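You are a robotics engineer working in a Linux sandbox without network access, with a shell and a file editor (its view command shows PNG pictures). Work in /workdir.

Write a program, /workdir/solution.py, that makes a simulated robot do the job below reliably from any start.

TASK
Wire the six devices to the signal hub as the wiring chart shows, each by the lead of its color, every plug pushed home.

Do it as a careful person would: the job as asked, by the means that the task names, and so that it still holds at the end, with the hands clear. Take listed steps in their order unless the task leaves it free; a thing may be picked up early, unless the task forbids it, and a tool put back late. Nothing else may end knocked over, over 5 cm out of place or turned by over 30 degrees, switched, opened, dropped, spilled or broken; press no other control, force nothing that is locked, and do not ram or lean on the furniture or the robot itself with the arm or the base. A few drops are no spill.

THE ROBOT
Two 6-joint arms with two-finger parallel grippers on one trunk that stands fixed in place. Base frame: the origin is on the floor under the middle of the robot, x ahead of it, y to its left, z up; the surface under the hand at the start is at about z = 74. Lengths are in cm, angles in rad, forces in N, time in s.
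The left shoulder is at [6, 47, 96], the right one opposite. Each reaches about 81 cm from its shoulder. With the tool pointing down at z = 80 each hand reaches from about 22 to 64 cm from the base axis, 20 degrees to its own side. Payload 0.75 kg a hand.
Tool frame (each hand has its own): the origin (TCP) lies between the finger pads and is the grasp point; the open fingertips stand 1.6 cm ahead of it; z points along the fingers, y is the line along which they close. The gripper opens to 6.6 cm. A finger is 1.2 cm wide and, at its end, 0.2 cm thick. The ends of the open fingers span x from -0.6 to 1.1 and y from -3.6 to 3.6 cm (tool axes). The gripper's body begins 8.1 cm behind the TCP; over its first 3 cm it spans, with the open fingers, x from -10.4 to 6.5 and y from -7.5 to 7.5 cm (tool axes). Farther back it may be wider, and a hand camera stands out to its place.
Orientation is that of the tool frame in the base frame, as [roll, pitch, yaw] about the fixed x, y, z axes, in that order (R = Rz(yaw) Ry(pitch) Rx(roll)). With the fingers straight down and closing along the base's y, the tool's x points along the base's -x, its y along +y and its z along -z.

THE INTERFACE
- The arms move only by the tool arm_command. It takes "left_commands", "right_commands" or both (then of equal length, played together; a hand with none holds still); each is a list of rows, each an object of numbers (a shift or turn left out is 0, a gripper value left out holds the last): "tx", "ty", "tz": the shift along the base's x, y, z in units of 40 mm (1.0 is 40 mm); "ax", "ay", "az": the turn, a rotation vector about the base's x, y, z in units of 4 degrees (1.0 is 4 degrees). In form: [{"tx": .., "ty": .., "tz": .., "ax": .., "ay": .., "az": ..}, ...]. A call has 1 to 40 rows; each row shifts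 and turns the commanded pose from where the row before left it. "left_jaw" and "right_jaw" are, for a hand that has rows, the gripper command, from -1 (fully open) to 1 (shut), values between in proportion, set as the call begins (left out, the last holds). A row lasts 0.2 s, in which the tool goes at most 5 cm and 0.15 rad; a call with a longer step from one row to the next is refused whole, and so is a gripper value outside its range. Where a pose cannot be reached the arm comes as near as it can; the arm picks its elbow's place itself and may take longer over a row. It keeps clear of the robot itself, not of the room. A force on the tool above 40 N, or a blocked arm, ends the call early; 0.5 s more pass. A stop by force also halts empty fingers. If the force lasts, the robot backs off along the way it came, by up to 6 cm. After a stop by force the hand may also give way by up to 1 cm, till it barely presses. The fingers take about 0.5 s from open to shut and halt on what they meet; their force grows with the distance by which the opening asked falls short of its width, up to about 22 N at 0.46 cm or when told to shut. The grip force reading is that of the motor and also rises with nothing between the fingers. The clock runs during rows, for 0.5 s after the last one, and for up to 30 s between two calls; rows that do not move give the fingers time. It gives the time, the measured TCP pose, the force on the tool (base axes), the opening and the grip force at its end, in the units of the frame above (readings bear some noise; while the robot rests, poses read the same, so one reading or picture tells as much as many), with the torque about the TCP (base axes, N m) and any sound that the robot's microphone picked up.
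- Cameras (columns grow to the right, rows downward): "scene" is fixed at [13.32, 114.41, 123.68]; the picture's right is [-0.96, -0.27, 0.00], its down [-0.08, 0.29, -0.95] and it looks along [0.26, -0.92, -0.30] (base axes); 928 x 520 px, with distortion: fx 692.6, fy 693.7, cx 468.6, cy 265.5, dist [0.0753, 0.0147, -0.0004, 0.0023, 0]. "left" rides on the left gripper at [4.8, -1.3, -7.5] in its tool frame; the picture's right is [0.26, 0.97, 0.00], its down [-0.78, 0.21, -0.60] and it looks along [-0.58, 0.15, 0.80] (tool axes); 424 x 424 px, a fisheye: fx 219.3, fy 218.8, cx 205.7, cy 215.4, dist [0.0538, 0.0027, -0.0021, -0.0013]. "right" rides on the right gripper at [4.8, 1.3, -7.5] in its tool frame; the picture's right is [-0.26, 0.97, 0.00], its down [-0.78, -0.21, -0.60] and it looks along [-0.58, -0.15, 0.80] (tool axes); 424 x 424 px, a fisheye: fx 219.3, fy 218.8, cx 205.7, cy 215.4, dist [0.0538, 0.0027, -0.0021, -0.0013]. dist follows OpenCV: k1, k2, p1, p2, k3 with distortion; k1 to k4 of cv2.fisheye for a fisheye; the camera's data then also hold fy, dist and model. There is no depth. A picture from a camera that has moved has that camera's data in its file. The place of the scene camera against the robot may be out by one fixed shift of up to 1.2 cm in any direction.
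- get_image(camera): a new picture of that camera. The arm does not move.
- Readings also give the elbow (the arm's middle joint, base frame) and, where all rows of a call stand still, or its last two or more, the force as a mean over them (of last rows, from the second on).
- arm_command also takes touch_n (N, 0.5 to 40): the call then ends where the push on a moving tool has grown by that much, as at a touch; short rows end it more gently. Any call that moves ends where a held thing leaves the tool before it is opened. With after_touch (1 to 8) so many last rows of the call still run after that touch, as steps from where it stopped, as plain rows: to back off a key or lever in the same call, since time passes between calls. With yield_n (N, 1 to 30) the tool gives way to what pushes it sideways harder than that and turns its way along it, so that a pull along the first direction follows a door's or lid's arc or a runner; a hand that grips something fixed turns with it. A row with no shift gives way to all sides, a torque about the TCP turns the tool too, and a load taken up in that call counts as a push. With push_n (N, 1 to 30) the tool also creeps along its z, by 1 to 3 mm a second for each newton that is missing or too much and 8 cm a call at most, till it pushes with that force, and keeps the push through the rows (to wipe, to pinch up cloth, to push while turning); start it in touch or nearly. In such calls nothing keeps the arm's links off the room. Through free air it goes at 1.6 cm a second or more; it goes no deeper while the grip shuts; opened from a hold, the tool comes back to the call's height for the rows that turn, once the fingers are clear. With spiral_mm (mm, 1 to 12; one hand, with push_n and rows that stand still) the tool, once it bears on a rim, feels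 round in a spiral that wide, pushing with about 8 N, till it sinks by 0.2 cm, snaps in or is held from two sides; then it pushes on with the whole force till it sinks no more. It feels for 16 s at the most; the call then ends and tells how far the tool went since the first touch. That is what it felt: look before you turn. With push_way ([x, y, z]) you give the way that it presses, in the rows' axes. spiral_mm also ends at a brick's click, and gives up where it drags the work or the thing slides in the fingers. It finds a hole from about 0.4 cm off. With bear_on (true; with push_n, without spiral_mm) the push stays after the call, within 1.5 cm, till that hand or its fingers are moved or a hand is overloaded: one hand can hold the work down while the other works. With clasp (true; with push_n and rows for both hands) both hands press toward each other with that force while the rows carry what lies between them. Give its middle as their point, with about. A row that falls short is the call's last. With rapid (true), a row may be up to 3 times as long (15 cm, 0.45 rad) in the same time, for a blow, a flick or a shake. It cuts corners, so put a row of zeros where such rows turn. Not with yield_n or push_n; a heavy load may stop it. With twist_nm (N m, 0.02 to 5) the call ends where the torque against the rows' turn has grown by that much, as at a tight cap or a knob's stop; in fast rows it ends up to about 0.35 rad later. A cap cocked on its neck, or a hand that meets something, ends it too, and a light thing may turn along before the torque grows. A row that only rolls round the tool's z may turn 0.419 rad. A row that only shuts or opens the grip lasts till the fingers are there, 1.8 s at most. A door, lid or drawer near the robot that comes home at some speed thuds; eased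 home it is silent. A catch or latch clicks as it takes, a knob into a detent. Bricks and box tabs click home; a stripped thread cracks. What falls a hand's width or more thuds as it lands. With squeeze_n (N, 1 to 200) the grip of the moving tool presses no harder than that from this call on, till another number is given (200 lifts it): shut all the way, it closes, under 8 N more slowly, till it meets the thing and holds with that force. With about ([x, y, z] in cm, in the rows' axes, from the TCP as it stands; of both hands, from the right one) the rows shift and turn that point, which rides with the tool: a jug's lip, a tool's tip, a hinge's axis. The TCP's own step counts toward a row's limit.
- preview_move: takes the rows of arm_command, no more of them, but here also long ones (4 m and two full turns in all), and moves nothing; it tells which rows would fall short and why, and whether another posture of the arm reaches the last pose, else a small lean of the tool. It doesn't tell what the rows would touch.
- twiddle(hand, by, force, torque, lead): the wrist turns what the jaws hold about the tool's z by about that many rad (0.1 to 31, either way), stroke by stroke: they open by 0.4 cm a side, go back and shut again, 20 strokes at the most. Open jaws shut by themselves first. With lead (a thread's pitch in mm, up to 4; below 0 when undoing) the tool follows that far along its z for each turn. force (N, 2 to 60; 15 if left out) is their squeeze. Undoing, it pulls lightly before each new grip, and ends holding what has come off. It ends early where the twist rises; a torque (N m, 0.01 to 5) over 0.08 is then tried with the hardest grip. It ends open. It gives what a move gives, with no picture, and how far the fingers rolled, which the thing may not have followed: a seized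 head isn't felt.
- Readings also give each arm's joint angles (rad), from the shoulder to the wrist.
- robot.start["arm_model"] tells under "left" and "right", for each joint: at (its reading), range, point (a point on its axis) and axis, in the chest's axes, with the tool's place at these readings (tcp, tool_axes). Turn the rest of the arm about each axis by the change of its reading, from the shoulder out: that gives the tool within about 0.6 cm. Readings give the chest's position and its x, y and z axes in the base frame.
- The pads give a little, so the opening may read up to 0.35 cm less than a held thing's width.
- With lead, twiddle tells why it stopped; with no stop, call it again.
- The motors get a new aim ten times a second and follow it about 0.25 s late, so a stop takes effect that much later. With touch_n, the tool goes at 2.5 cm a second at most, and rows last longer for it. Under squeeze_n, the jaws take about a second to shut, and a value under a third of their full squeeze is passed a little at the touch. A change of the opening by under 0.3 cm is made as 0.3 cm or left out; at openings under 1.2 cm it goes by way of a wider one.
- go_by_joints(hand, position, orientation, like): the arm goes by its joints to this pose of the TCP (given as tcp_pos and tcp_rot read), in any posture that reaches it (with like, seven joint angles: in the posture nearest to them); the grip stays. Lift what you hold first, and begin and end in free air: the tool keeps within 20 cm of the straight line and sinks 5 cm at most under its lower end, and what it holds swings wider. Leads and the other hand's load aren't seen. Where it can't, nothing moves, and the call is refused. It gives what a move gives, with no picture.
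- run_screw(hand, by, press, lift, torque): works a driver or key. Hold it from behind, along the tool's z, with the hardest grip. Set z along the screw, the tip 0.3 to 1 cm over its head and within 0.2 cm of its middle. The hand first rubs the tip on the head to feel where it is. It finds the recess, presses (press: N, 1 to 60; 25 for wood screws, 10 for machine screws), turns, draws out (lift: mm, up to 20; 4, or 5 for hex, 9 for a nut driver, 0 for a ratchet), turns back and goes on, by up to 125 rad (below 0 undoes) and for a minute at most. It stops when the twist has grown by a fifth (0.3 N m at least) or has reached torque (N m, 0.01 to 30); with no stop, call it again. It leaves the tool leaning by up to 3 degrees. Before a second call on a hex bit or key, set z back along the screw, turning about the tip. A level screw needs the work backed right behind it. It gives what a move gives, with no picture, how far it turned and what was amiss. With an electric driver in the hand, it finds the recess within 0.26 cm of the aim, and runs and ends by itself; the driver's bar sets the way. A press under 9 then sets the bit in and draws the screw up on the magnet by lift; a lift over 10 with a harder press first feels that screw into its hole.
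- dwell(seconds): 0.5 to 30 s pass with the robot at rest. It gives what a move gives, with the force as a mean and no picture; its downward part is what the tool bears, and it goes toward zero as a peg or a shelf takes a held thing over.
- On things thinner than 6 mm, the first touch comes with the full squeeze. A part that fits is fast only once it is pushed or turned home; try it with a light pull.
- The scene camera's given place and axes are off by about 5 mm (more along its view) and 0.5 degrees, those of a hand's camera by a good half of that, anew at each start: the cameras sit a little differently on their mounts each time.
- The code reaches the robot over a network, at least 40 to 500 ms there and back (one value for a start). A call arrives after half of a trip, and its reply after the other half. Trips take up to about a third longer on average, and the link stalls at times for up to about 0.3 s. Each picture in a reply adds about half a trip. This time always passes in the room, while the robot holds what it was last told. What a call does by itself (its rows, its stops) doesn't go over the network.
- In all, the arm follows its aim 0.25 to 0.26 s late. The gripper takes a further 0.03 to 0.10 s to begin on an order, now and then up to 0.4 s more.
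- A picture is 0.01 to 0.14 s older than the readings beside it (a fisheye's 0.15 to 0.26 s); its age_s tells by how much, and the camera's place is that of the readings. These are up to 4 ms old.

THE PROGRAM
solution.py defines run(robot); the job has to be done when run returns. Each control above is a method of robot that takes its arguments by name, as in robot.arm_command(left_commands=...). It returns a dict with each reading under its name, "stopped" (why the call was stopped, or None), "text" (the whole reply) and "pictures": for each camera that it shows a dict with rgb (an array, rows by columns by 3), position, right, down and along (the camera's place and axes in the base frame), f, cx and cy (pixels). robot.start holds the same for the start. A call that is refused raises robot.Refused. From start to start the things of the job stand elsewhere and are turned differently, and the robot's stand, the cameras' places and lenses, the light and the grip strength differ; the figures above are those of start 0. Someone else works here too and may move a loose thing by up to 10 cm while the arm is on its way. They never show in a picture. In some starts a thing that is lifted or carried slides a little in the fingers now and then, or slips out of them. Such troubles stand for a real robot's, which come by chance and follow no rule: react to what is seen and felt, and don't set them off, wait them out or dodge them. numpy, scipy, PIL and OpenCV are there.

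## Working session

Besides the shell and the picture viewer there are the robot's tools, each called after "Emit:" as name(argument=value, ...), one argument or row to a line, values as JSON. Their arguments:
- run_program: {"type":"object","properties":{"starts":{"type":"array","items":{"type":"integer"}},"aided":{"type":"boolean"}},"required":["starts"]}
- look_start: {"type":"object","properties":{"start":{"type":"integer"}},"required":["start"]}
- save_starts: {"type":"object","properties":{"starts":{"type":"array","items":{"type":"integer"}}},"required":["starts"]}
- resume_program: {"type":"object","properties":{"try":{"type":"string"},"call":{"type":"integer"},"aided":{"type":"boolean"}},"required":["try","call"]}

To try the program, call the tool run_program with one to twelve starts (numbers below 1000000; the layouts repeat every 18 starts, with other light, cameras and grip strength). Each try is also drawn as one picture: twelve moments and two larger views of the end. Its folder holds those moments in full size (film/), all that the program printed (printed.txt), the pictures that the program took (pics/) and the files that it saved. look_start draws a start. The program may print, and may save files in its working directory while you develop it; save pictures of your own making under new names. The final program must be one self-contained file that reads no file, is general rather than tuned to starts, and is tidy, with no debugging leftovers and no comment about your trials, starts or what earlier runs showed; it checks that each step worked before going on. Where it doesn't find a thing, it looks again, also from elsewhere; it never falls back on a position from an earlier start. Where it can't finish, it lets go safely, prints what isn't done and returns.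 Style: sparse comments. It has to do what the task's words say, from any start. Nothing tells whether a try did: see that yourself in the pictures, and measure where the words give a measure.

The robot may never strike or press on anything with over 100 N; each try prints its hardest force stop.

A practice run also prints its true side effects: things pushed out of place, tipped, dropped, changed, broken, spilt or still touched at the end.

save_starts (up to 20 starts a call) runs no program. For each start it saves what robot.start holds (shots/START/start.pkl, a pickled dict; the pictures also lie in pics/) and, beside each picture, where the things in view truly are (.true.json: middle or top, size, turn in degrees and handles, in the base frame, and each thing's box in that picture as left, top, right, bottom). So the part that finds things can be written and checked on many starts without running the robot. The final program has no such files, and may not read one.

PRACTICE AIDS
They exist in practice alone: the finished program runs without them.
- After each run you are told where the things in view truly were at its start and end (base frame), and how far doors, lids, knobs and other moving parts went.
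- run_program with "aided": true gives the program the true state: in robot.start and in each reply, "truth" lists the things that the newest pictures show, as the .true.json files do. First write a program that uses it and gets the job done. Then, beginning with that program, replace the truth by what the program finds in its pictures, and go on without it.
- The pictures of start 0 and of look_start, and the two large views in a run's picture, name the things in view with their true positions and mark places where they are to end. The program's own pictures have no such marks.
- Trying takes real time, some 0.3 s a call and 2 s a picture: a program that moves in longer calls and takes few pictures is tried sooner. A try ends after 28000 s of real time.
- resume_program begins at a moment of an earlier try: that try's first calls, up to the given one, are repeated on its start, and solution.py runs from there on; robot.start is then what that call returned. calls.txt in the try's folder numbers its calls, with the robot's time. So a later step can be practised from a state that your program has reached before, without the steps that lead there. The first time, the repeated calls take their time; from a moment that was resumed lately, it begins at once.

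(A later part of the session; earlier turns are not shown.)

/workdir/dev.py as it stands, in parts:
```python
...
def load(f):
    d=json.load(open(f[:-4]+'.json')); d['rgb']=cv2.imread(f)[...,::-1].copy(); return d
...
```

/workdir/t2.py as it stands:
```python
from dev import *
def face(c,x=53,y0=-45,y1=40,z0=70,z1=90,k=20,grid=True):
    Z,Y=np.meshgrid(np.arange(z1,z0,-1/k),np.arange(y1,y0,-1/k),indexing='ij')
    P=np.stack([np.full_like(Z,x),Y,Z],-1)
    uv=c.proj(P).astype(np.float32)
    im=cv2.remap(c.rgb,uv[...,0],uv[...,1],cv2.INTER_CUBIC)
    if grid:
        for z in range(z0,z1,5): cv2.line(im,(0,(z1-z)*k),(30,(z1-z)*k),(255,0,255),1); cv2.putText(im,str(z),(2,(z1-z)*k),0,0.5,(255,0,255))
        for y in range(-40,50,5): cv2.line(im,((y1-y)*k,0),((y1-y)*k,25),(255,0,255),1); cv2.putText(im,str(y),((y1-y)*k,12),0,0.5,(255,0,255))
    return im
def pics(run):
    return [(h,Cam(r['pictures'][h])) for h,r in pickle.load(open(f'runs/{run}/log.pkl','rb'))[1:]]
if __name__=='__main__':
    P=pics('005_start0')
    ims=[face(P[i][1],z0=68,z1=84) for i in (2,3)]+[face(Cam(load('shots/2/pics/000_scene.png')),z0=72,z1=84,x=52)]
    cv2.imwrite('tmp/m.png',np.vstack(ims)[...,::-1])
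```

View /workdir/tmp/m.png

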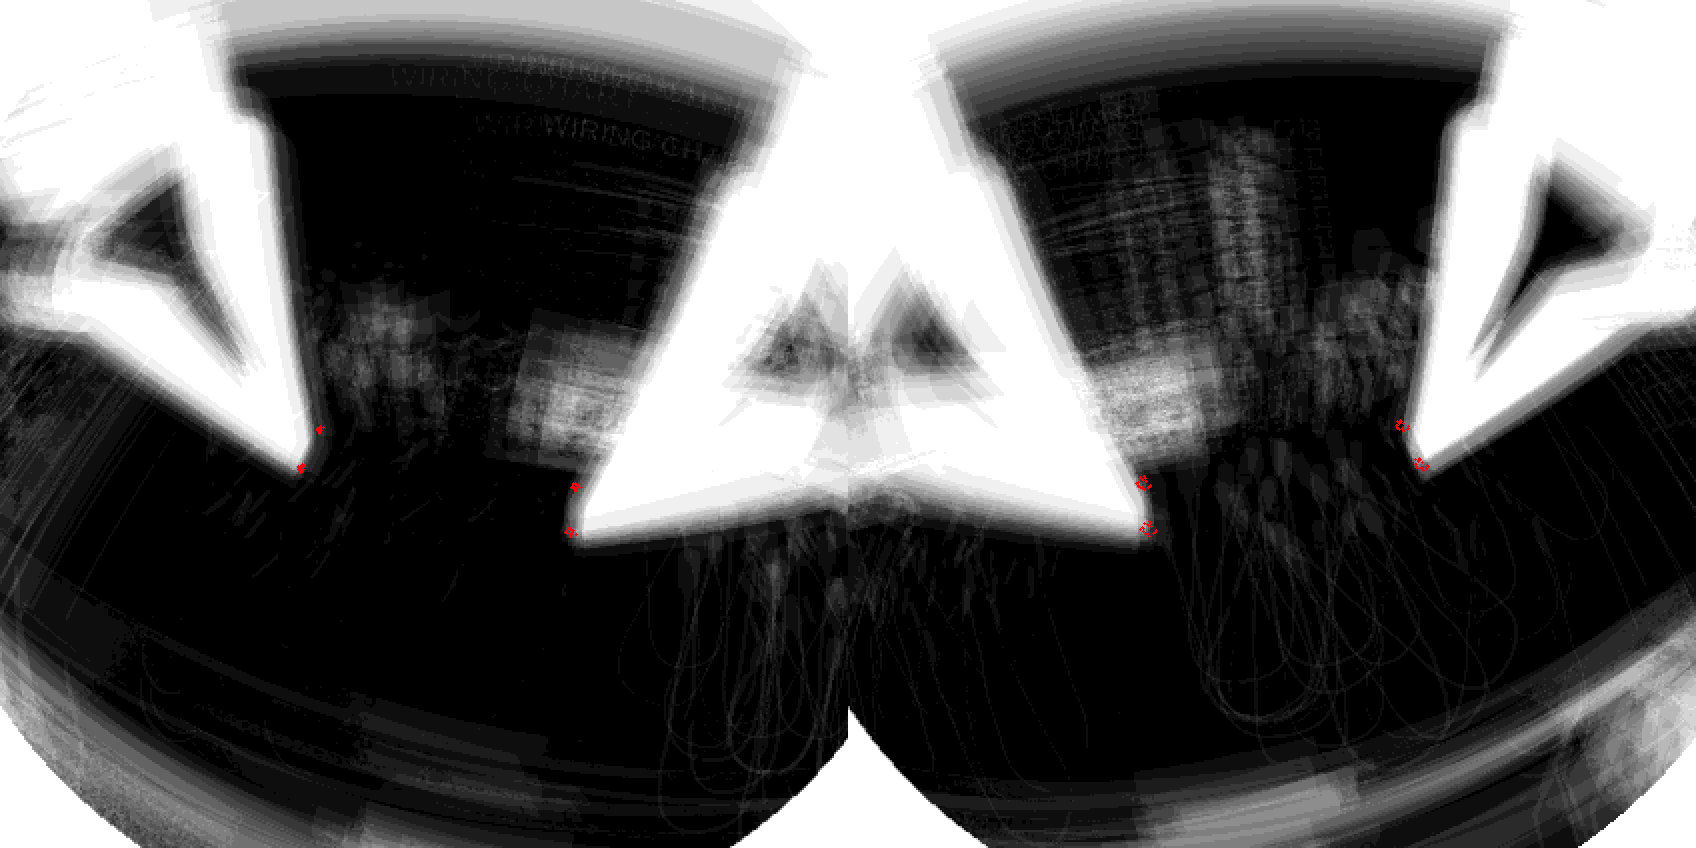

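```bash
cd /workdir; cat > core.py <<'E'
import itertools

import cv2
import numpy as np
from scipy.spatial.transform import Rotation as Rot

# Panel frame: x into the sockets' face, y along the row to the left, z up from the socket row.
SOCKET_Y = np.array([32.5, 24.5, 16.5, 8.5, 5.1, 1.7, -1.7, -5.1, -8.5, -16.5, -24.5, -32.5])
IS_PORT = np.array([0] * 3 + [1] * 6 + [0] * 3)
SOCKETS = np.stack([np.where(IS_PORT, -0.08, -0.16), SOCKET_Y, np.zeros(12)], 1)
RAIL_HOLES = np.array([[-0.12, 1.27 * (i + 0.5), -3.9] for i in range(-28, 28)])
TABLE = -4.25
TABLE_IN_BASE = 74.0
DEG = np.pi / 180
DEAD_BAND = np.array([5.7, 13.0, 10.3, 3.0, 2.0, 4.0]) * 1e-3


def rotvec(v):
    return cv2.Rodrigues(np.asarray(v, float))[0]


def log_rot(m):
    return Rot.from_matrix(m).as_rotvec()


def level_frame(yaw, pitch=0.0, roll=0.0):
    return rotvec([0, 0, yaw]) @ rotvec([0, pitch, 0]) @ rotvec([roll, 0, 0])


def hand_frame(yaw, tilt, roll=0.0):
    """Tool axes with the fingers down and leaning forward by tilt along the heading yaw."""
    return level_frame(yaw, 0, roll) @ rotvec([0, -tilt, 0]) @ np.diag([-1.0, 1.0, -1.0])


def wrap(a):
    return (a + np.pi) % (2 * np.pi) - np.pi


def solve(residuals, prior, start=None, rounds=8, scale=2.0):
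    """Robust least squares with a zero-mean prior of the given spreads; gives the fit and its covariance."""
    prior = np.asarray(prior, float)
    x = np.zeros(len(prior)) if start is None else np.array(start, float)
    for _ in range(rounds):
        r = residuals(x)
        jac = np.stack([(residuals(x + 1e-5 * e) - r) / 1e-5 for e in np.eye(len(x))], 1)
        w = 1 / (1 + (r / scale) ** 2)
        info = jac.T @ (jac * w[:, None]) + np.diag(prior ** -2.0)
        step = np.linalg.solve(info, jac.T @ (w * r) + x / prior ** 2)
        x = x - step
        if np.abs(step / prior).max() < 1e-3:
            break
    return x, np.linalg.inv(info)


class View:
    """A fisheye picture with the pose of the tool that carries the camera."""

    def __init__(self, picture, mount, tcp, axes, opening):
        self.rgb = np.asarray(picture['rgb'], np.float32)
        self.gray = self.rgb.mean(2)
        self.focal = np.array([picture['f'], picture['fy']])
        self.centre = np.array([picture['cx'], picture['cy']])
        self.dist = np.asarray(picture['dist'], float)
        self.mount, self.opening = mount, opening
        self.place(tcp, axes)

    def place(self, tcp, axes):
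        self.tcp, self.axes = tcp, axes
        self.eye, self.look = tcp + axes @ self.mount[0], axes @ self.mount[1]

    def bend(self, t):
        k = self.dist
        return 1 + t * t * (k[0] + t * t * (k[1] + t * t * (k[2] + t * t * k[3])))

    def project(self, points, nudge=None):
        eye, look = self.eye, self.look
        if nudge is not None:
            turn = rotvec(nudge[3:])
            eye, look = self.tcp + nudge[:3] + turn @ (eye - self.tcp), turn @ look
        c = (np.asarray(points, float) - eye) @ look
        r = np.hypot(c[..., 0], c[..., 1]) + 1e-9
        t = np.minimum(np.arctan2(r, c[..., 2]), 1.6)
        return c[..., :2] * (t * self.bend(t) / r)[..., None] * self.focal + self.centre

    def rays(self, pixels):
        m = (np.asarray(pixels, float) - self.centre) / self.focal
        r = np.hypot(m[..., 0], m[..., 1]) + 1e-9
        t = r
        for _ in range(8):
            t = r / self.bend(t)
        return np.concatenate([m * (np.sin(t) / r)[..., None], np.cos(t)[..., None]], -1) @ self.look.T

    def inside(self, pixels, margin=3):
        size = np.array(self.gray.shape[::-1]) - 1
        return (((pixels > margin) & (pixels < size - margin)).all(-1)
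                & (np.linalg.norm(pixels - self.centre, axis=-1) < 1.13 * self.focal[0] - margin))

    def sample(self, pixels, image=None, mode=cv2.INTER_CUBIC):
        uv = pixels.astype(np.float32)
        return cv2.remap(self.gray if image is None else image, uv[..., 0], uv[..., 1], mode)

    def nudge(self, v):
        self.place(self.tcp + v[:3], rotvec(v[3:]) @ self.axes)


def face_grid(centre, half_y, half_z, per_cm):
    ny, nz = int(round(half_y * per_cm)), int(round(half_z * per_cm))
    z, y = np.meshgrid(-np.arange(-nz, nz + 1) / per_cm, -np.arange(-ny, ny + 1) / per_cm, indexing='ij')
    return np.stack([np.zeros_like(y), y, z], -1) + centre


def disc_template(radii, shades, per_cm):
    n = int(np.ceil(radii[-1] * per_cm))
    r = np.hypot(*np.mgrid[-n:n + 1, -n:n + 1]) / per_cm
    t = np.full_like(r, shades[-1])
    for radius, shade in list(zip(radii, shades))[-2::-1]:
        w = np.clip((radius - r) * per_cm / 1.5 + 0.5, 0, 1)
        t = t * (1 - w) + shade * w
    return t.astype(np.float32)


PER_CM = 16
DOT = disc_template([0.3, 0.9], [0, 1], PER_CM)
RING = disc_template([0.3, 0.78, 1.1], [0, 1, 0.2], PER_CM)
HOLE = disc_template([0.2, 0.42], [0, 1], PER_CM)


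def find_marks(view, template, centre, half_y, half_z, least, contrast):
    """Places on the panel's face near centre that look like the template: rows of y, z, likeness."""
    half = template.shape[0] // 2 / PER_CM
    pixels = view.project(face_grid(centre, half_y + half, half_z + half, PER_CM))
    image = view.sample(pixels)
    like = cv2.matchTemplate(image, template, cv2.TM_CCOEFF_NORMED)
    flat = template - template.mean()
    depth = cv2.matchTemplate(image, flat / (flat ** 2).sum(), cv2.TM_CCORR)
    unseen = cv2.matchTemplate((~view.inside(pixels)).astype(np.float32), np.ones_like(template), cv2.TM_CCORR)
    peak = (like == cv2.dilate(like, np.ones((7, 7)))) & (like > least) & (depth > contrast) & (unseen < 0.5)
    found = []
    for i, j in np.argwhere(peak[1:-1, 1:-1]) + 1:
        di, dj = [(a - c) / (2 * (a - 2 * like[i, j] + c) - 1e-9)
                  for a, c in ((like[i - 1, j], like[i + 1, j]), (like[i, j - 1], like[i, j + 1]))]
        found.append([centre[1] - (j + dj - like.shape[1] // 2) / PER_CM,
                      centre[2] - (i + di - like.shape[0] // 2) / PER_CM, like[i, j]])
    return np.array(found).reshape(-1, 3)


def match_row(marks):
    """The largest set of marks (y, z, likeness, is a port) that fits the socket row: {socket: mark}."""
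    best, best_score = {}, 0
    for a, b in itertools.combinations(range(len(marks)), 2):
        dy, dz = marks[a, :2] - marks[b, :2]
        if abs(dy) < 2.2 or abs(dz / dy) > 0.4:
            continue
        for i, j in itertools.chain(zip(range(11), range(1, 12)), zip(range(1, 12), range(11))):
            if (IS_PORT[i] != marks[a, 3] or IS_PORT[j] != marks[b, 3] or abs(marks[a, 0] - SOCKET_Y[i]) > 18
                    or not 0.6 < dy / (SOCKET_Y[i] - SOCKET_Y[j]) < 1.6):
                continue
            row = {i: a, j: b}
            for n in sorted(set(range(12)) - {i, j}, key=lambda n: abs(SOCKET_Y[n] - SOCKET_Y[i])):
                near = sorted(row, key=lambda m: abs(SOCKET_Y[m] - SOCKET_Y[n]))[:3]
                y = np.polyval(np.polyfit(SOCKET_Y[near], marks[[row[m] for m in near], 0], 1), SOCKET_Y[n])
                z = np.polyval(np.polyfit(*marks[list(row.values()), :2].T, 1), y)
                gap = abs(SOCKET_Y[near[0]] - SOCKET_Y[n])
                miss = np.hypot((marks[:, 0] - y) / (0.3 + 0.2 * gap), (marks[:, 1] - z) / (0.2 + 0.03 * gap))
                miss[marks[:, 3] != IS_PORT[n]] = 9
                if miss.min() < 1 and miss.argmin() not in row.values():
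                    row[n] = miss.argmin()
            if len(row) > best_score:
                best, best_score = row, len(row)
    return best


def first_fix(view):
    """Finds the socket row anywhere ahead and moves the view's pose onto the panel frame."""
    marks = np.vstack([np.c_[m, np.full(len(m), kind)] for kind, m in enumerate(
        find_marks(view, t, np.zeros(3), 50, 11, 0.68, 25) for t in (DOT, RING))])
    row = match_row(marks)
    if len(row) < 6 or len(set(IS_PORT[list(row)])) < 2:
        return None
    points = SOCKETS[list(row)]
    pixels = view.project(np.c_[np.zeros(len(row)), marks[list(row.values()), :2]])
    x, _ = solve(lambda v: (view.project(points, v) - pixels).ravel() / 0.3, [8, 8, 0.3, 0.15, 0.15, 0.15], rounds=25)
    if np.median(np.linalg.norm(view.project(points, x) - pixels, axis=1)) > 0.6:
        return None
    view.nudge(x)
    return panel_fix(view, 0.3, 0.03)


def panel_fix(view, shift, turn, empty=range(12)):
    """Refines the view's pose on the empty sockets and the rail's holes, the surest marks first."""
    prior = np.array([shift] * 3 + [turn] * 3)
    marks = [(i, SOCKETS[i], RING if IS_PORT[i] else DOT, 0.75, 25, 0.15) for i in empty]
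    marks += [(-1, p, HOLE, 0.68, 12, 0.35) for p in RAIL_HOLES]
    marks = [m for m in marks if view.inside(view.project(m[1]), 0) and abs(m[1][1] - view.eye[1]) < 32]
    start = view.tcp, view.axes
    x, cov, seen = np.zeros(6), np.diag(prior ** 2), []
    for widest in (2.5, 0.55, 0.55, 0.55, 0.55):
        left = []
        for mark in marks:
            index, point, template, least, contrast, noise = mark
            arm = point - view.tcp
            moves = np.c_[np.eye(3), np.cross(np.eye(3), arm).T]
            sight = point - view.eye
            on_face = (np.eye(3) - np.outer(sight / sight[0], [1, 0, 0]))[1:] @ moves
            window = 2.5 * np.sqrt(np.diag(on_face @ cov @ on_face.T)) + 0.15
            if (widest > 1 and index < 0) or (index < 0 and window[0] > widest) or window.max() > 2.5:
                left.append(mark)
                continue
            found = find_marks(view, template, point, *window, least, contrast)
            if len(found):
                cost = (((found[:, :2] - point[1:]) / window) ** 2).sum(1) - 5 * found[:, 2]
                seen.append((index, point, view.project(np.r_[point[0], found[cost.argmin(), :2]]), noise))
            elif widest > 1:
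                left.append(mark)
        marks = left
        if seen:
            points, pixels, noise = (np.array([s[k] for s in seen]) for k in (1, 2, 3))
            view.place(*start)
            x, cov = solve(lambda v: ((view.project(points, v) - pixels) / noise[:, None]).ravel(), prior, x)
            view.nudge(x)
    good = [s for s in seen if np.linalg.norm(view.project(s[1]) - s[2]) < 3.5 * s[3]]
    return dict(sockets=[s[0] for s in good if s[0] >= 0], holes=sum(s[0] < 0 for s in good), cov=cov, nudge=x,
                seen=seen)


class Chain:
    """Kinematics of one arm in the base frame."""

    def __init__(self, model, chest):
        used = [i for i, (low, high) in enumerate(model['range']) if high > low]
        self.used = used
        self.at, self.range = np.array(model['at'])[used], np.array(model['range'])[used]
        self.points = np.array(model['point'])[used] + chest
        self.axes = np.array(model['axis'])[used]
        self.axes /= np.linalg.norm(self.axes, axis=1, keepdims=True)
        self.tcp = np.array(model['tcp']) + chest
        self.tool = Rot.from_matrix(np.array(model['tool_axes']).T).as_matrix()

    def forward(self, q):
        turn, shift, axes, points = np.eye(3), np.zeros(3), [], []
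        for axis, point, angle in zip(self.axes, self.points, q - self.at):
            axes.append(turn @ axis)
            points.append(turn @ point + shift)
            step = rotvec(axis * angle)
            turn, shift = turn @ step, shift + turn @ (point - step @ point)
        tcp, axes = turn @ self.tcp + shift, np.array(axes)
        return tcp, turn @ self.tool, np.vstack([np.cross(axes, tcp - np.array(points)).T, axes.T])

    def inverse(self, tcp, tool, q):
        weight = np.array([1, 1, 1, 20, 20, 20])
        for _ in range(40):
            p, r, jac = self.forward(q)
            miss = np.r_[tcp - p, log_rot(tool @ r.T)] * weight
            if np.linalg.norm(miss) < 1e-3:
                break
            jac = jac * weight[:, None]
            step = np.linalg.solve(jac.T @ jac + 0.05 * np.eye(6), jac.T @ miss)
            q = q + step * min(1, 0.3 / np.abs(step).max())
        return q, np.linalg.norm(miss)


def make_rows(shift, turn, count):
    row = dict(zip(('tx', 'ty', 'tz', 'ax', 'ay', 'az'), map(float, np.r_[shift / 4, turn / DEG / 4] / count)))
    return [row] * count


class Arm:
    """One arm, posed in the panel frame, with its joints' friction made up for."""

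    def __init__(self, cell, side):
        start = cell.robot.start
        self.cell, self.side = cell, side
        self.chain = Chain(start['arm_model'][side], np.array(start['chest position']))
        self.q = self.chain.at
        self.read(start)
        picture = start['pictures'][side]
        look = Rot.from_matrix(np.array([picture['right'], picture['down'], picture['along']]).T).as_matrix()
        self.mount = self.read_axes.T @ (picture['position'] - self.read_tcp), self.read_axes.T @ look
        self.play = np.zeros(6)
        self.error = np.zeros(6)

    def read(self, reply):
        self.read_tcp = np.array(reply[self.side + '_tcp_pos'])
        self.read_axes = Rot.from_euler('xyz', reply[self.side + '_tcp_rot']).as_matrix()
        self.opening = reply[self.side + '_opening']
        self.force = np.array(reply[self.side + '_force'])
        joints = np.array(reply[self.side + '_joint angles'])[self.chain.used]
        self.q = self.chain.inverse(self.read_tcp, self.read_axes, joints)[0]

    def pose(self):
        return self.read_tcp - self.cell.origin + self.error[:3], rotvec(self.error[3:]) @ self.read_axes

    def look(self):
        picture = self.cell.robot.get_image(camera=self.side)['pictures'][self.side]
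        look = Rot.from_matrix(np.array([picture['right'], picture['down'], picture['along']]).T).as_matrix()
        self.read_axes = look @ self.mount[1].T
        self.read_tcp = picture['position'] - self.read_axes @ self.mount[0]
        view = View(picture, self.mount, *self.pose(), self.opening)
        return view

    def adopt(self, view):
        self.error = np.r_[view.tcp + self.cell.origin - self.read_tcp, log_rot(view.axes @ self.read_axes.T)]

    def command(self, rows, jaw=None, **options):
        if jaw is not None:
            options[self.side + '_jaw'] = jaw
        reply = self.cell.robot.arm_command(**{self.side + '_commands': rows}, **options)
        self.read(reply)
        return reply

    def move(self, tcp, axes, speed=3.0, jaw=None, **options):
        read_tcp, read_axes = tcp + self.cell.origin - self.error[:3], rotvec(-self.error[3:]) @ axes
        shift, turn = read_tcp - self.read_tcp, log_rot(read_axes @ self.read_axes.T)
        q0 = self.q
        q1, miss = self.chain.inverse(read_tcp, read_axes, q0)
        jac0, jac1 = self.chain.forward(q0)[2], self.chain.forward(q1)[2]
        far = np.linalg.norm(shift) > 3
        rates = np.linalg.solve(jac1, np.r_[shift, turn]) if far else q1 - q0
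        play = np.where(np.abs(rates) > 4e-4, np.sign(rates), self.play)
        step = np.r_[shift, turn] + jac1 @ (DEAD_BAND * play) - jac0 @ (DEAD_BAND * self.play)
        count = int(np.ceil(max(np.linalg.norm(step[:3]) / speed, np.linalg.norm(step[3:]) / 0.12, 1)))
        reply = self.command(make_rows(step[:3], step[3:], count) + [{}], jaw, **options)
        self.play = play
        return reply


class Cell:
    def __init__(self, robot):
        self.robot = robot
        self.origin = np.array([52.0, 0.0, TABLE_IN_BASE - TABLE])
        self.arms = {side: Arm(self, side) for side in ('left', 'right')}
E
cat > solution.py <<'E'
import sys,pickle; sys.path.insert(0,'/workdir')
from core import *
np.set_printoptions(precision=2,suppress=True,linewidth=200)
def run(robot):
    F=open('log.txt','w'); L=[]
    def P(*a): print(*a,file=F,flush=True)
    C=Cell(robot); A=C.arms['left']; T=30*DEG
    def go(p,R,**k):
        r=A.move(np.array(p,float),R,**k); q,S=A.pose()
        P('  go',np.array(p),'miss',q-p,log_rot(S@R.T)/DEG,'F',A.force,'open',A.opening,r['stopped'],r['time']); return r
    def fix(tag,s=.3,t=.04):
        v=A.look(); f=panel_fix(v,s,t); ok=len(f['sockets'])>0 and f['holes']>5
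        if ok: A.adopt(v)
        P(tag,f['sockets'],f['holes'],'err',A.error[:3],A.error[3:]/DEG,'sd',np.sqrt(np.diag(f['cov']))*[1,1,1,57,57,57],'tcp',v.tcp); L.append((tag,v,A.q.copy(),A.error.copy())); pickle.dump(L,open('log.pkl','wb')); return v
    go([-12,12,10],hand_frame(0,35*DEG))
    v=A.look(); f=first_fix(v); C.origin[:2]=(A.read_tcp-v.tcp)[:2]; A.adopt(v); P(C.origin,A.error,f['sockets'],f['holes'])
    plug=[t for t in robot.start['truth'] if t['name']=='red plug']; plug=min(plug,key=lambda t:t['centre'][1])
    yaw=(plug['yaw']+90)*DEG; c=np.array(plug['centre'])-C.origin; c[2]=TABLE+.75
    R=hand_frame(yaw,T); g=c-R@[0.1,0,0.85]+[0,0,.15]
    go(g+[0,0,5],R,jaw=-0.1); fix('above')
    go(g+[0,0,2],R); fix('above2')
    go(g,R,speed=1); go(g,R); fix('at')
    r=A.command([{}]*3,jaw=1); P(r['text']); fix('shut')
    go(g+[0,0,5],R); fix('lifted')
    R=hand_frame(0,T); off=R@[0.1,0,0.85]+[2.6,0,0]; s=np.array([0,SOCKET_Y[4],0])
    for d in (5,3.5,2.5,1.8,1.1,.5):
        go(s-off-[d,0,0],R); fix(f'd{d}')
    robot.get_image(camera='scene')
E
```

```text
(no output)
```

Emit:
run_program(
  starts=[2,4],
  aided=true,
)

```text
start 2: the program ran to its end; ended at 23 s after 26 calls; force stops 0; side effects: hub red lead b is still touched; picture: runs/006_start2/film.png
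truly, at the start (base frame, cm): yellow lead middle [30.8, -8.9, 74.3]; yellow plug middle [42.9, -4.9, 74.7], turned -90.0 degrees; yellow plug middle [42.9, -12.9, 74.7], turned -90.0 degrees; black lead middle [25.9, -21.9, 74.3]; black plug middle [38.4, -19.8, 74.7], turned -100.0 degrees; black plug middle [37.2, -27.6, 74.7], turned -103.0 degrees; red lead middle [32.9, 10.0, 74.3]; red plug middle [47.0, 10.2, 74.7], turned -109.0 degrees; red plug middle [41.2, 1.7, 74.7], turned -103.0 degrees; white lead middle [31.5, 2.4, 74.4]; white plug middle [43.5, 6.3, 74.7], turned -90.0 degrees; white plug middle [43.6, -1.7, 74.7], turned -90.0 degrees; blue lead middle [28.6, 33.3, 74.3]; blue plug middle [41.3, 33.2, 74.7], turned -109.0 degrees; blue plug middle [38.8, 25.6, 74.7], turned -109.0 degrees; green lead middle [30.9, -24.8, 74.4]
truly, at the end (base frame, cm): yellow lead middle [30.8, -8.9, 74.3]; yellow plug middle [42.9, -4.9, 74.7], turned -90.0 degrees; yellow plug middle [42.9, -12.9, 74.7], turned -90.0 degrees; black lead middle [25.9, -21.9, 74.3]; black plug middle [38.4, -19.8, 74.7], turned -100.0 degrees; black plug middle [37.2, -27.6, 74.7], turned -103.0 degrees; red lead middle [36.5, 6.8, 75.0]; red plug middle [47.0, 10.2, 74.7], turned -109.0 degrees; red plug middle [49.4, 0.9, 77.7], turned -90.0 degrees; white lead middle [31.5, 2.3, 74.4]; white plug middle [43.5, 6.3, 74.7], turned -90.0 degrees; white plug middle [43.6, -1.7, 74.7], turned -90.0 degrees; blue lead middle [28.6, 33.3, 74.3]; blue plug middle [41.3, 33.2, 74.7], turned -109.0 degrees; blue plug middle [38.8, 25.6, 74.7], turned -109.0 degrees; green lead middle [30.9, -24.8, 74.4]

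start 4: the program ran to its end; ended at 19 s after 26 calls; force stops 1, the hardest at 40 N; side effects: none; picture: runs/006_start4/film.png
truly, at the start (base frame, cm): yellow lead middle [32.5, -5.2, 74.4]; yellow plug middle [45.0, -7.3, 74.7], turned -118.0 degrees; yellow plug middle [41.3, -14.4, 74.7], turned -116.0 degrees; black lead middle [35.3, -13.8, 74.3]; black plug middle [47.8, -14.7, 74.7], turned -115.0 degrees; black plug middle [45.0, -22.3, 74.7], turned -112.0 degrees; red lead middle [34.1, 17.4, 74.3]; red plug middle [46.8, 18.5, 74.7], turned -103.0 degrees; red plug middle [44.9, 10.8, 74.7], turned -103.0 degrees; white lead middle [33.4, 10.7, 74.4]; white plug middle [44.1, 15.8, 74.7], turned -92.0 degrees; white plug middle [46.6, 6.8, 74.7], turned -88.0 degrees; blue lead middle [26.2, 31.3, 74.3]; blue plug middle [38.8, 32.5, 74.7], turned -103.0 degrees; blue plug middle [37.0, 24.7, 74.7], turned -103.0 degrees; green lead middle [26.5, -29.9, 74.3]
truly, at the end (base frame, cm): yellow lead middle [32.5, -5.2, 74.4]; yellow plug middle [45.0, -7.3, 74.7], turned -118.0 degrees; yellow plug middle [41.3, -14.4, 74.7], turned -116.0 degrees; black lead middle [35.3, -13.8, 74.3]; black plug middle [47.8, -14.7, 74.7], turned -115.0 degrees; black plug middle [45.0, -22.3, 74.7], turned -112.0 degrees; red lead middle [34.4, 16.8, 74.3]; red plug middle [46.8, 18.5, 74.7], turned -103.0 degrees; red plug middle [45.2, 8.9, 74.7], turned -106.0 degrees; white lead middle [33.5, 10.4, 74.4]; white plug middle [44.2, 15.8, 74.7], turned -90.0 degrees; white plug middle [46.6, 6.8, 74.7], turned -88.0 degrees; blue lead middle [26.2, 31.3, 74.3]; blue plug middle [38.8, 32.5, 74.7], turned -103.0 degrees; blue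 plug middle [37.0, 24.7, 74.7], turned -103.0 degrees; green lead middle [26.5, -29.9, 74.3]
```

```bash
cd /workdir; cat runs/006_start2/log.txt | grep -v '^right\|^chest\|joint\|elbow'; grep -v '^right\|^chest\|joint\|elbow\|^left' runs/006_start4/log.txt
```

```text
  go [-12  12  10] miss [-0.42  0.28 -0.36] [ 0.5   0.5  -0.38] F [ 2.8 -0.9  3.8] open 6.59 None 2.2
[52.39 -4.4  78.25] [ 0.    0.    0.29 -0.01  0.02  0.  ] [0, 2, 4, 5, 6, 7] 36
  go [-11.52   6.18   2.44] miss [-0.1   0.21  0.01] [-0.19 -0.01 -0.13] F [-5.9  9.2  2.7] open 3.59 None 4.7
above [3, 4, 5] 20 err [-0.08  0.07  0.37] [-0.82  0.85 -0.04] sd [0.06 0.03 0.1  0.06 0.53 0.11] tcp [-11.62   6.43   2.51]
  go [-11.52   6.18  -0.56] miss [-0.04  0.2   0.03] [ 0.16 -0.29  0.06] F [-4.9  8.3  2.9] open 3.59 None 6.4
above2 [3, 4, 5] 7 err [-0.1  -0.04  0.42] [-0.71  1.39  0.15] sd [0.06 0.14 0.12 0.16 0.62 0.67] tcp [-11.47   6.26  -0.49]
  go [-11.52   6.18  -2.56] miss [-0.07 -0.23  0.44] [-0.54 -0.2   0.2 ] F [-7.9 12.6 11.4] open 3.67 None 8.3
  go [-11.52   6.18  -2.56] miss [-0.05 -0.26  0.43] [-0.46 -0.28  0.15] F [-11.   12.8  13.9] open 3.67 None 9.4
at [3, 4, 5] 7 err [-0.15  0.01  0.38] [-0.8   1.17 -0.08] sd [0.05 0.14 0.14 0.13 0.72 0.69] tcp [-11.52   5.96  -2.16]
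time: 11.3
left_tcp_pos: [41.04, 1.48, 75.71]
left_tcp_rot: [3.131, 0.553, 2.903]
left_force: [-6.2, 6.3, 11.0]
left_mean force: [-6.88, 7.28, 12.16]
left_wrist_torque: [0.18, 0.08, 0.16]
left_opening: 1.4
left_gripper_force: 33.0
shut [4, 5, 1, 9] 11 err [-0.12 -0.04  0.46] [-0.71  1.55  0.19] sd [0.01 0.02 0.07 0.03 0.36 0.04] tcp [-11.39   5.82  -2.1 ]
  go [-11.52   6.18   2.44] miss [-0.09  0.59 -1.31] [1.14 1.03 0.49] F [ 4.2 -9.4 -5.1] open 1.4 None 13.0
lifted [4, 1, 9] 19 err [-0.   -0.04  0.45] [-0.74  1.55  0.12] sd [0.02 0.02 0.06 0.03 0.33 0.04] tcp [-11.39   6.79   1.14]
  go [-7.94  5.1   0.79] miss [-0.04  0.05  0.07] [ 0.02 -0.36  0.2 ] F [-7.  11.9  2.6] open 1.4 None 14.7
d5 [4, 8, 0] 25 err [-0.05 -0.1   0.36] [-0.69  1.55  0.13] sd [0.02 0.01 0.04 0.02 0.27 0.04] tcp [-7.95  5.09  0.77]
  go [-6.44  5.1   0.79] miss [-0.05  0.01  0.01] [-0.18  0.15 -0.17] F [-8.3 12.2  2. ] open 1.4 None 16.3
d3.5 [4, 1, 0] 28 err [-0.07 -0.11  0.29] [-0.71  1.19  0.09] sd [0.02 0.01 0.03 0.03 0.25 0.04] tcp [-6.46  5.13  0.72]
  go [-5.44  5.1   0.79] miss [-0.14 -0.03 -0.16] [ 0.   -0.21  0.03] F [-9.2 11.6  3.3] open 1.4 None 17.8
d2.5 [4] 0 err [-0.07 -0.11  0.29] [-0.71  1.19  0.09] sd [0.29 0.18 0.19 2.28 1.86 1.85] tcp [-5.51  5.04  0.6 ]
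  go [-4.74  5.1   0.79] miss [-0.04  0.04  0.01] [-0.09  0.31  0.19] F [-9.1 13.2  3.2] open 1.4 None 19.2
d1.8 [4] 0 err [-0.07 -0.11  0.29] [-0.71  1.19  0.09] sd [0.28 0.16 0.18 2.27 1.95 1.95] tcp [-4.71  5.18  0.74]
  go [-4.04  5.1   0.79] miss [-0.25 -0.24  0.02] [-0.29 -0.09  0.14] F [-9.6 12.7  2.3] open 1.4 None 20.7
d1.1 [4] 0 err [-0.07 -0.11  0.29] [-0.71  1.19  0.09] sd [0.28 0.15 0.18 2.27 2.   2.  ] tcp [-4.23  4.85  0.79]
  go [-3.44  5.1   0.79] miss [ 0.06  0.23 -0.08] [ 0.05 -0.21  0.05] F [-10.1  12.2   2.4] open 1.4 None 22.2
d0.5 [4, 7, 1] 28 err [-0.08 -0.13  0.24] [-0.64  1.27  0.1 ] sd [0.01 0.01 0.01 0.03 0.18 0.03] tcp [-3.31  5.31  0.64]
  go [-12  12  10] miss [-0.43  0.47 -0.38] [ 0.41  0.5  -0.61] F [-0.2 -2.7  2.3] open 6.6 None 2.4
[53.36 -2.99 78.25] [-0.    0.    0.16 -0.04 -0.03 -0.03] [2, 3, 4, 5, 0, 6, 7, 8] 40
  go [-8.79 13.86  2.44] miss [0.08 0.15 0.12] [-0.59  0.19  0.64] F [-6.   5.4  1.8] open 3.6 None 4.1
above [] 0 err [-0.    0.    0.16] [-2.45 -1.46 -1.73] sd [0.3  0.3  0.3  2.28 2.28 2.28] tcp [-8.62 14.    2.57]
  go [-8.79 13.86 -0.56] miss [-0.19 -0.18 -0.08] [ 0.2  -0.51 -0.08] F [-3.5  5.2  3.5] open 3.6 None 5.4
above2 [3, 0] 14 err [-0.01  0.02  0.31] [-2.4  -0.04 -1.65] sd [0.04 0.04 0.06 0.06 0.38 0.16] tcp [-8.93 13.66 -0.52]
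  go [-8.79 13.86 -2.56] miss [ 0.1  -0.34  1.7 ] [-0.82 -1.19 -0.38] F [-5.3  2.8 22.2] open 3.65 None 6.9
  go [-8.79 13.86 -2.56] miss [ 0.62 -0.8   1.72] [-1.24 -1.43 -0.28] F [-0.5  0.8  2.3] open 3.63 stopped in row 2 (left hand): the force on the tool passed its limit at 40 N (the readings are from after the stop); the commanded pose is now the measured one 8.1
at [3, 0] 14 err [-0.18 -0.05  0.17] [-2.5  -0.18 -1.9 ] sd [0.04 0.04 0.05 0.06 0.35 0.16] tcp [-8.27 12.98 -0.98]
time: 9.7
stops so far: 1, the hardest at 40 N
shut [] 0 err [-0.18 -0.05  0.17] [-2.5  -0.18 -1.9 ] sd [0.3  0.3  0.3  2.28 2.28 2.28] tcp [-8.2  13.02 -0.93]
  go [-8.79 13.86  2.44] miss [-0.19  0.31 -0.1 ] [ 0.55 -0.14  0.1 ] F [ 5.9 -6.5 -5. ] open 0.0 None 11.0
lifted [1, 5, 0, 6, 7] 33 err [ 0.11 -0.02  0.27] [-2.35 -0.64 -1.65] sd [0.02 0.02 0.03 0.03 0.2  0.04] tcp [-8.62 14.19  2.45]
  go [-7.94  5.1   0.79] miss [-0.52 -0.39  0.08] [ 0.41 -0.47 -0.66] F [-6.  10.9  3.3] open 0.0 None 12.7
d5 [7, 8, 1, 0] 31 err [0.13 0.08 0.27] [-2.23 -1.73 -1.33] sd [0.02 0.02 0.03 0.03 0.23 0.05] tcp [-8.37  4.78  0.84]
  go [-6.44  5.1   0.79] miss [ 0.32  0.35 -0.16] [-0.18 -0.    0.84] F [-8.4 11.1  2.8] open 0.0 None 13.8
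d3.5 [7] 0 err [0.13 0.08 0.27] [-2.23 -1.73 -1.33] sd [0.28 0.26 0.26 1.55 2.07 1.3 ] tcp [-6.04  5.45  0.6 ]
  go [-5.44  5.1   0.79] miss [-0.3  -0.24 -0.03] [-0.29  0.13 -0.23] F [-9.  11.2  2.6] open 0.0 None 15.0
d2.5 [7] 0 err [0.13 0.08 0.27] [-2.23 -1.73 -1.33] sd [0.28 0.26 0.25 1.57 2.08 1.36] tcp [-5.65  4.87  0.76]
  go [-4.74  5.1   0.79] miss [-0.15  0.1  -0.1 ] [-0.15  0.08 -0.08] F [-8.9 11.9  2.6] open 0.0 None 16.1
d1.8 [7] 0 err [0.13 0.08 0.27] [-2.23 -1.73 -1.33] sd [0.28 0.26 0.25 1.51 2.14 1.38] tcp [-4.8   5.22  0.65]
  go [-4.04  5.1   0.79] miss [0.08 0.01 0.1 ] [ 0.3  -0.04  0.18] F [-9.8 12.2  1.9] open 0.0 None 17.2
d1.1 [2, 6, 7, 1] 32 err [0.27 0.1  0.23] [-1.84 -1.97 -0.97] sd [0.01 0.01 0.01 0.03 0.17 0.04] tcp [-3.75  5.1   0.84]
  go [-3.44  5.1   0.79] miss [-0.13 -0.15 -0.02] [-0.01 -0.39  0.04] F [-8.8 10.8  2.9] open 0.0 None 18.4
d0.5 [2, 6, 7, 1] 31 err [0.29 0.08 0.29] [-1.93 -2.13 -0.8 ] sd [0.01 0.01 0.01 0.03 0.16 0.04] tcp [-3.49  4.95  0.81]
```

```bash
cd /workdir; cat > vw.py <<'E'
import sys,pickle,numpy as np,cv2
from core import *
def tile(ims,cols):
    while len(ims)%cols: ims.append(np.zeros_like(ims[0]))
    return np.vstack([np.hstack(ims[i:i+cols]) for i in range(0,len(ims),cols)])
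def show(v,tag='',crop=(112,150,332,370),k=2,draw=None,gamma=.8):
    im=(255*(np.clip(v.rgb,0,255)/255)**gamma).astype(np.uint8)
    im=cv2.resize(im,None,fx=k,fy=k,interpolation=cv2.INTER_CUBIC)
    if draw: draw(im,lambda uv:tuple(int(round(16*((a+.5)*k-.5))) for a in uv))
    im=im[::-1,::-1]
    x0,y0,x1,y1=[int(c*k) for c in crop]; im=im[y0:y1,x0:x1].copy()
    cv2.putText(im,tag,(3,14),0,.5,(255,0,255),1); return im
def save(ims,cols,f='tmp/m.png'): cv2.imwrite(f,tile(list(ims),cols)[...,::-1])
E
python3 - <<'E'
from vw import *
L=pickle.load(open('runs/006_start2/log.pkl','rb')); M=pickle.load(open('runs/006_start4/log.pkl','rb'))
save([show(v,t,(92,110,332,350)) for t,v,_,_ in L+M[1:2]],4)
E
```

```text
(no output)
```

View /workdir/tmp/m.png

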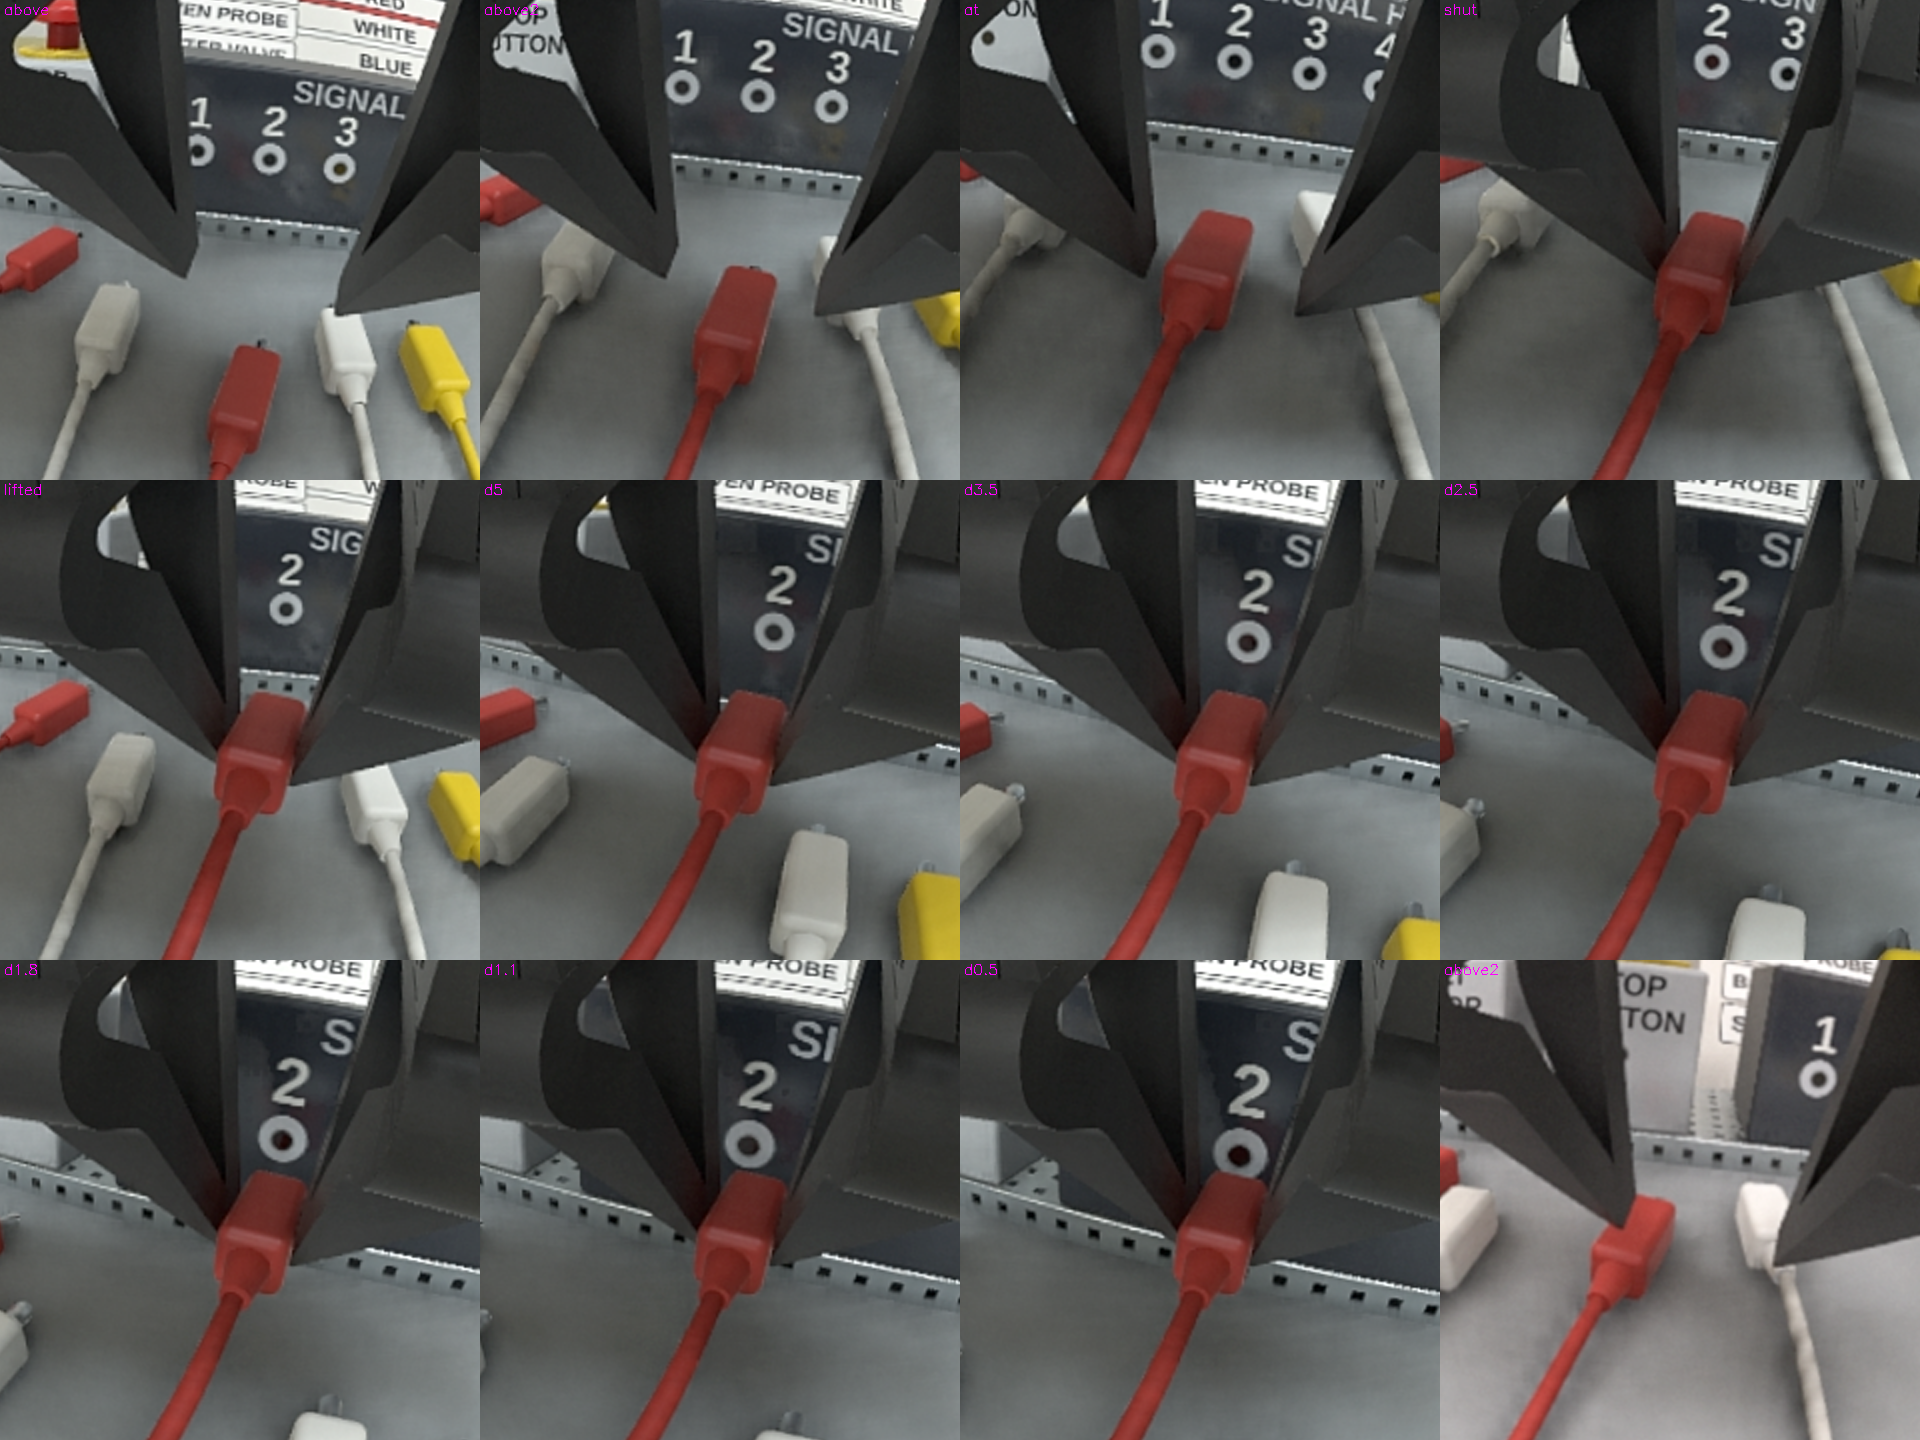

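```bash
cd /workdir; cat > t7.py <<'E'
from vw import *
from t2 import pics
import json
def views(run,idx):
    out=[]; log=pickle.load(open(f'runs/{run}/log.pkl','rb')); st=pickle.load(open(f"shots/{run.split('start')[1]}/start.pkl",'rb'))
    class R: start=st
    C=Cell(R); 
    for h in ('left','right'):
        A=C.arms[h]; seq=[r for hh,r in log[1:] if hh==h]
        for n in (1,0,2,3,4,5):
            class RR:
                start=st
                @staticmethod
                def get_image(camera): return seq[n]
            C.robot=RR; v=A.look()
            f=first_fix(v) if n==1 else panel_fix(v,.5,.04)
            if n in(1,2,3,4): A.adopt(v)
            if n in idx and f and f['holes']>6 and f['sockets']: out.append((h,n,v,f))
    return out
if __name__=='__main__':
    V=views('005_start0',(3,4,5))+views('005_start9',(3,4,5))
    print([(h,n,f['sockets'],f['holes']) for h,n,v,f in V])
    d={(i>=6,h,n):v for i,(h,n,v,f) in enumerate(V)}
    g=lambda h,n:[v for hh,nn,v,f in V if (hh,nn)==(h,n)][0]
    save([show(g('left',5),'',(80,300,220,410),6),show(g('right',4),'',(280,250,420,360),6),show(g('right',5),'',(280,270,420,380),6),show(g('right',5),'',(110,280,250,390),6)],2)
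E
rm -f tmp/m.png; python3 t7.py
```

```text
[('left', 3, [0, 1], 17), ('left', 4, [1, 2], 24), ('left', 5, [3, 1, 0], 33), ('right', 4, [9, 10], 21), ('right', 5, [8], 29), ('left', 3, [0], 17), ('left', 4, [1], 22), ('left', 5, [2, 3, 0], 32), ('right', 3, [10, 11], 20), ('right', 4, [9, 10], 22), ('right', 5, [8], 30)]
```

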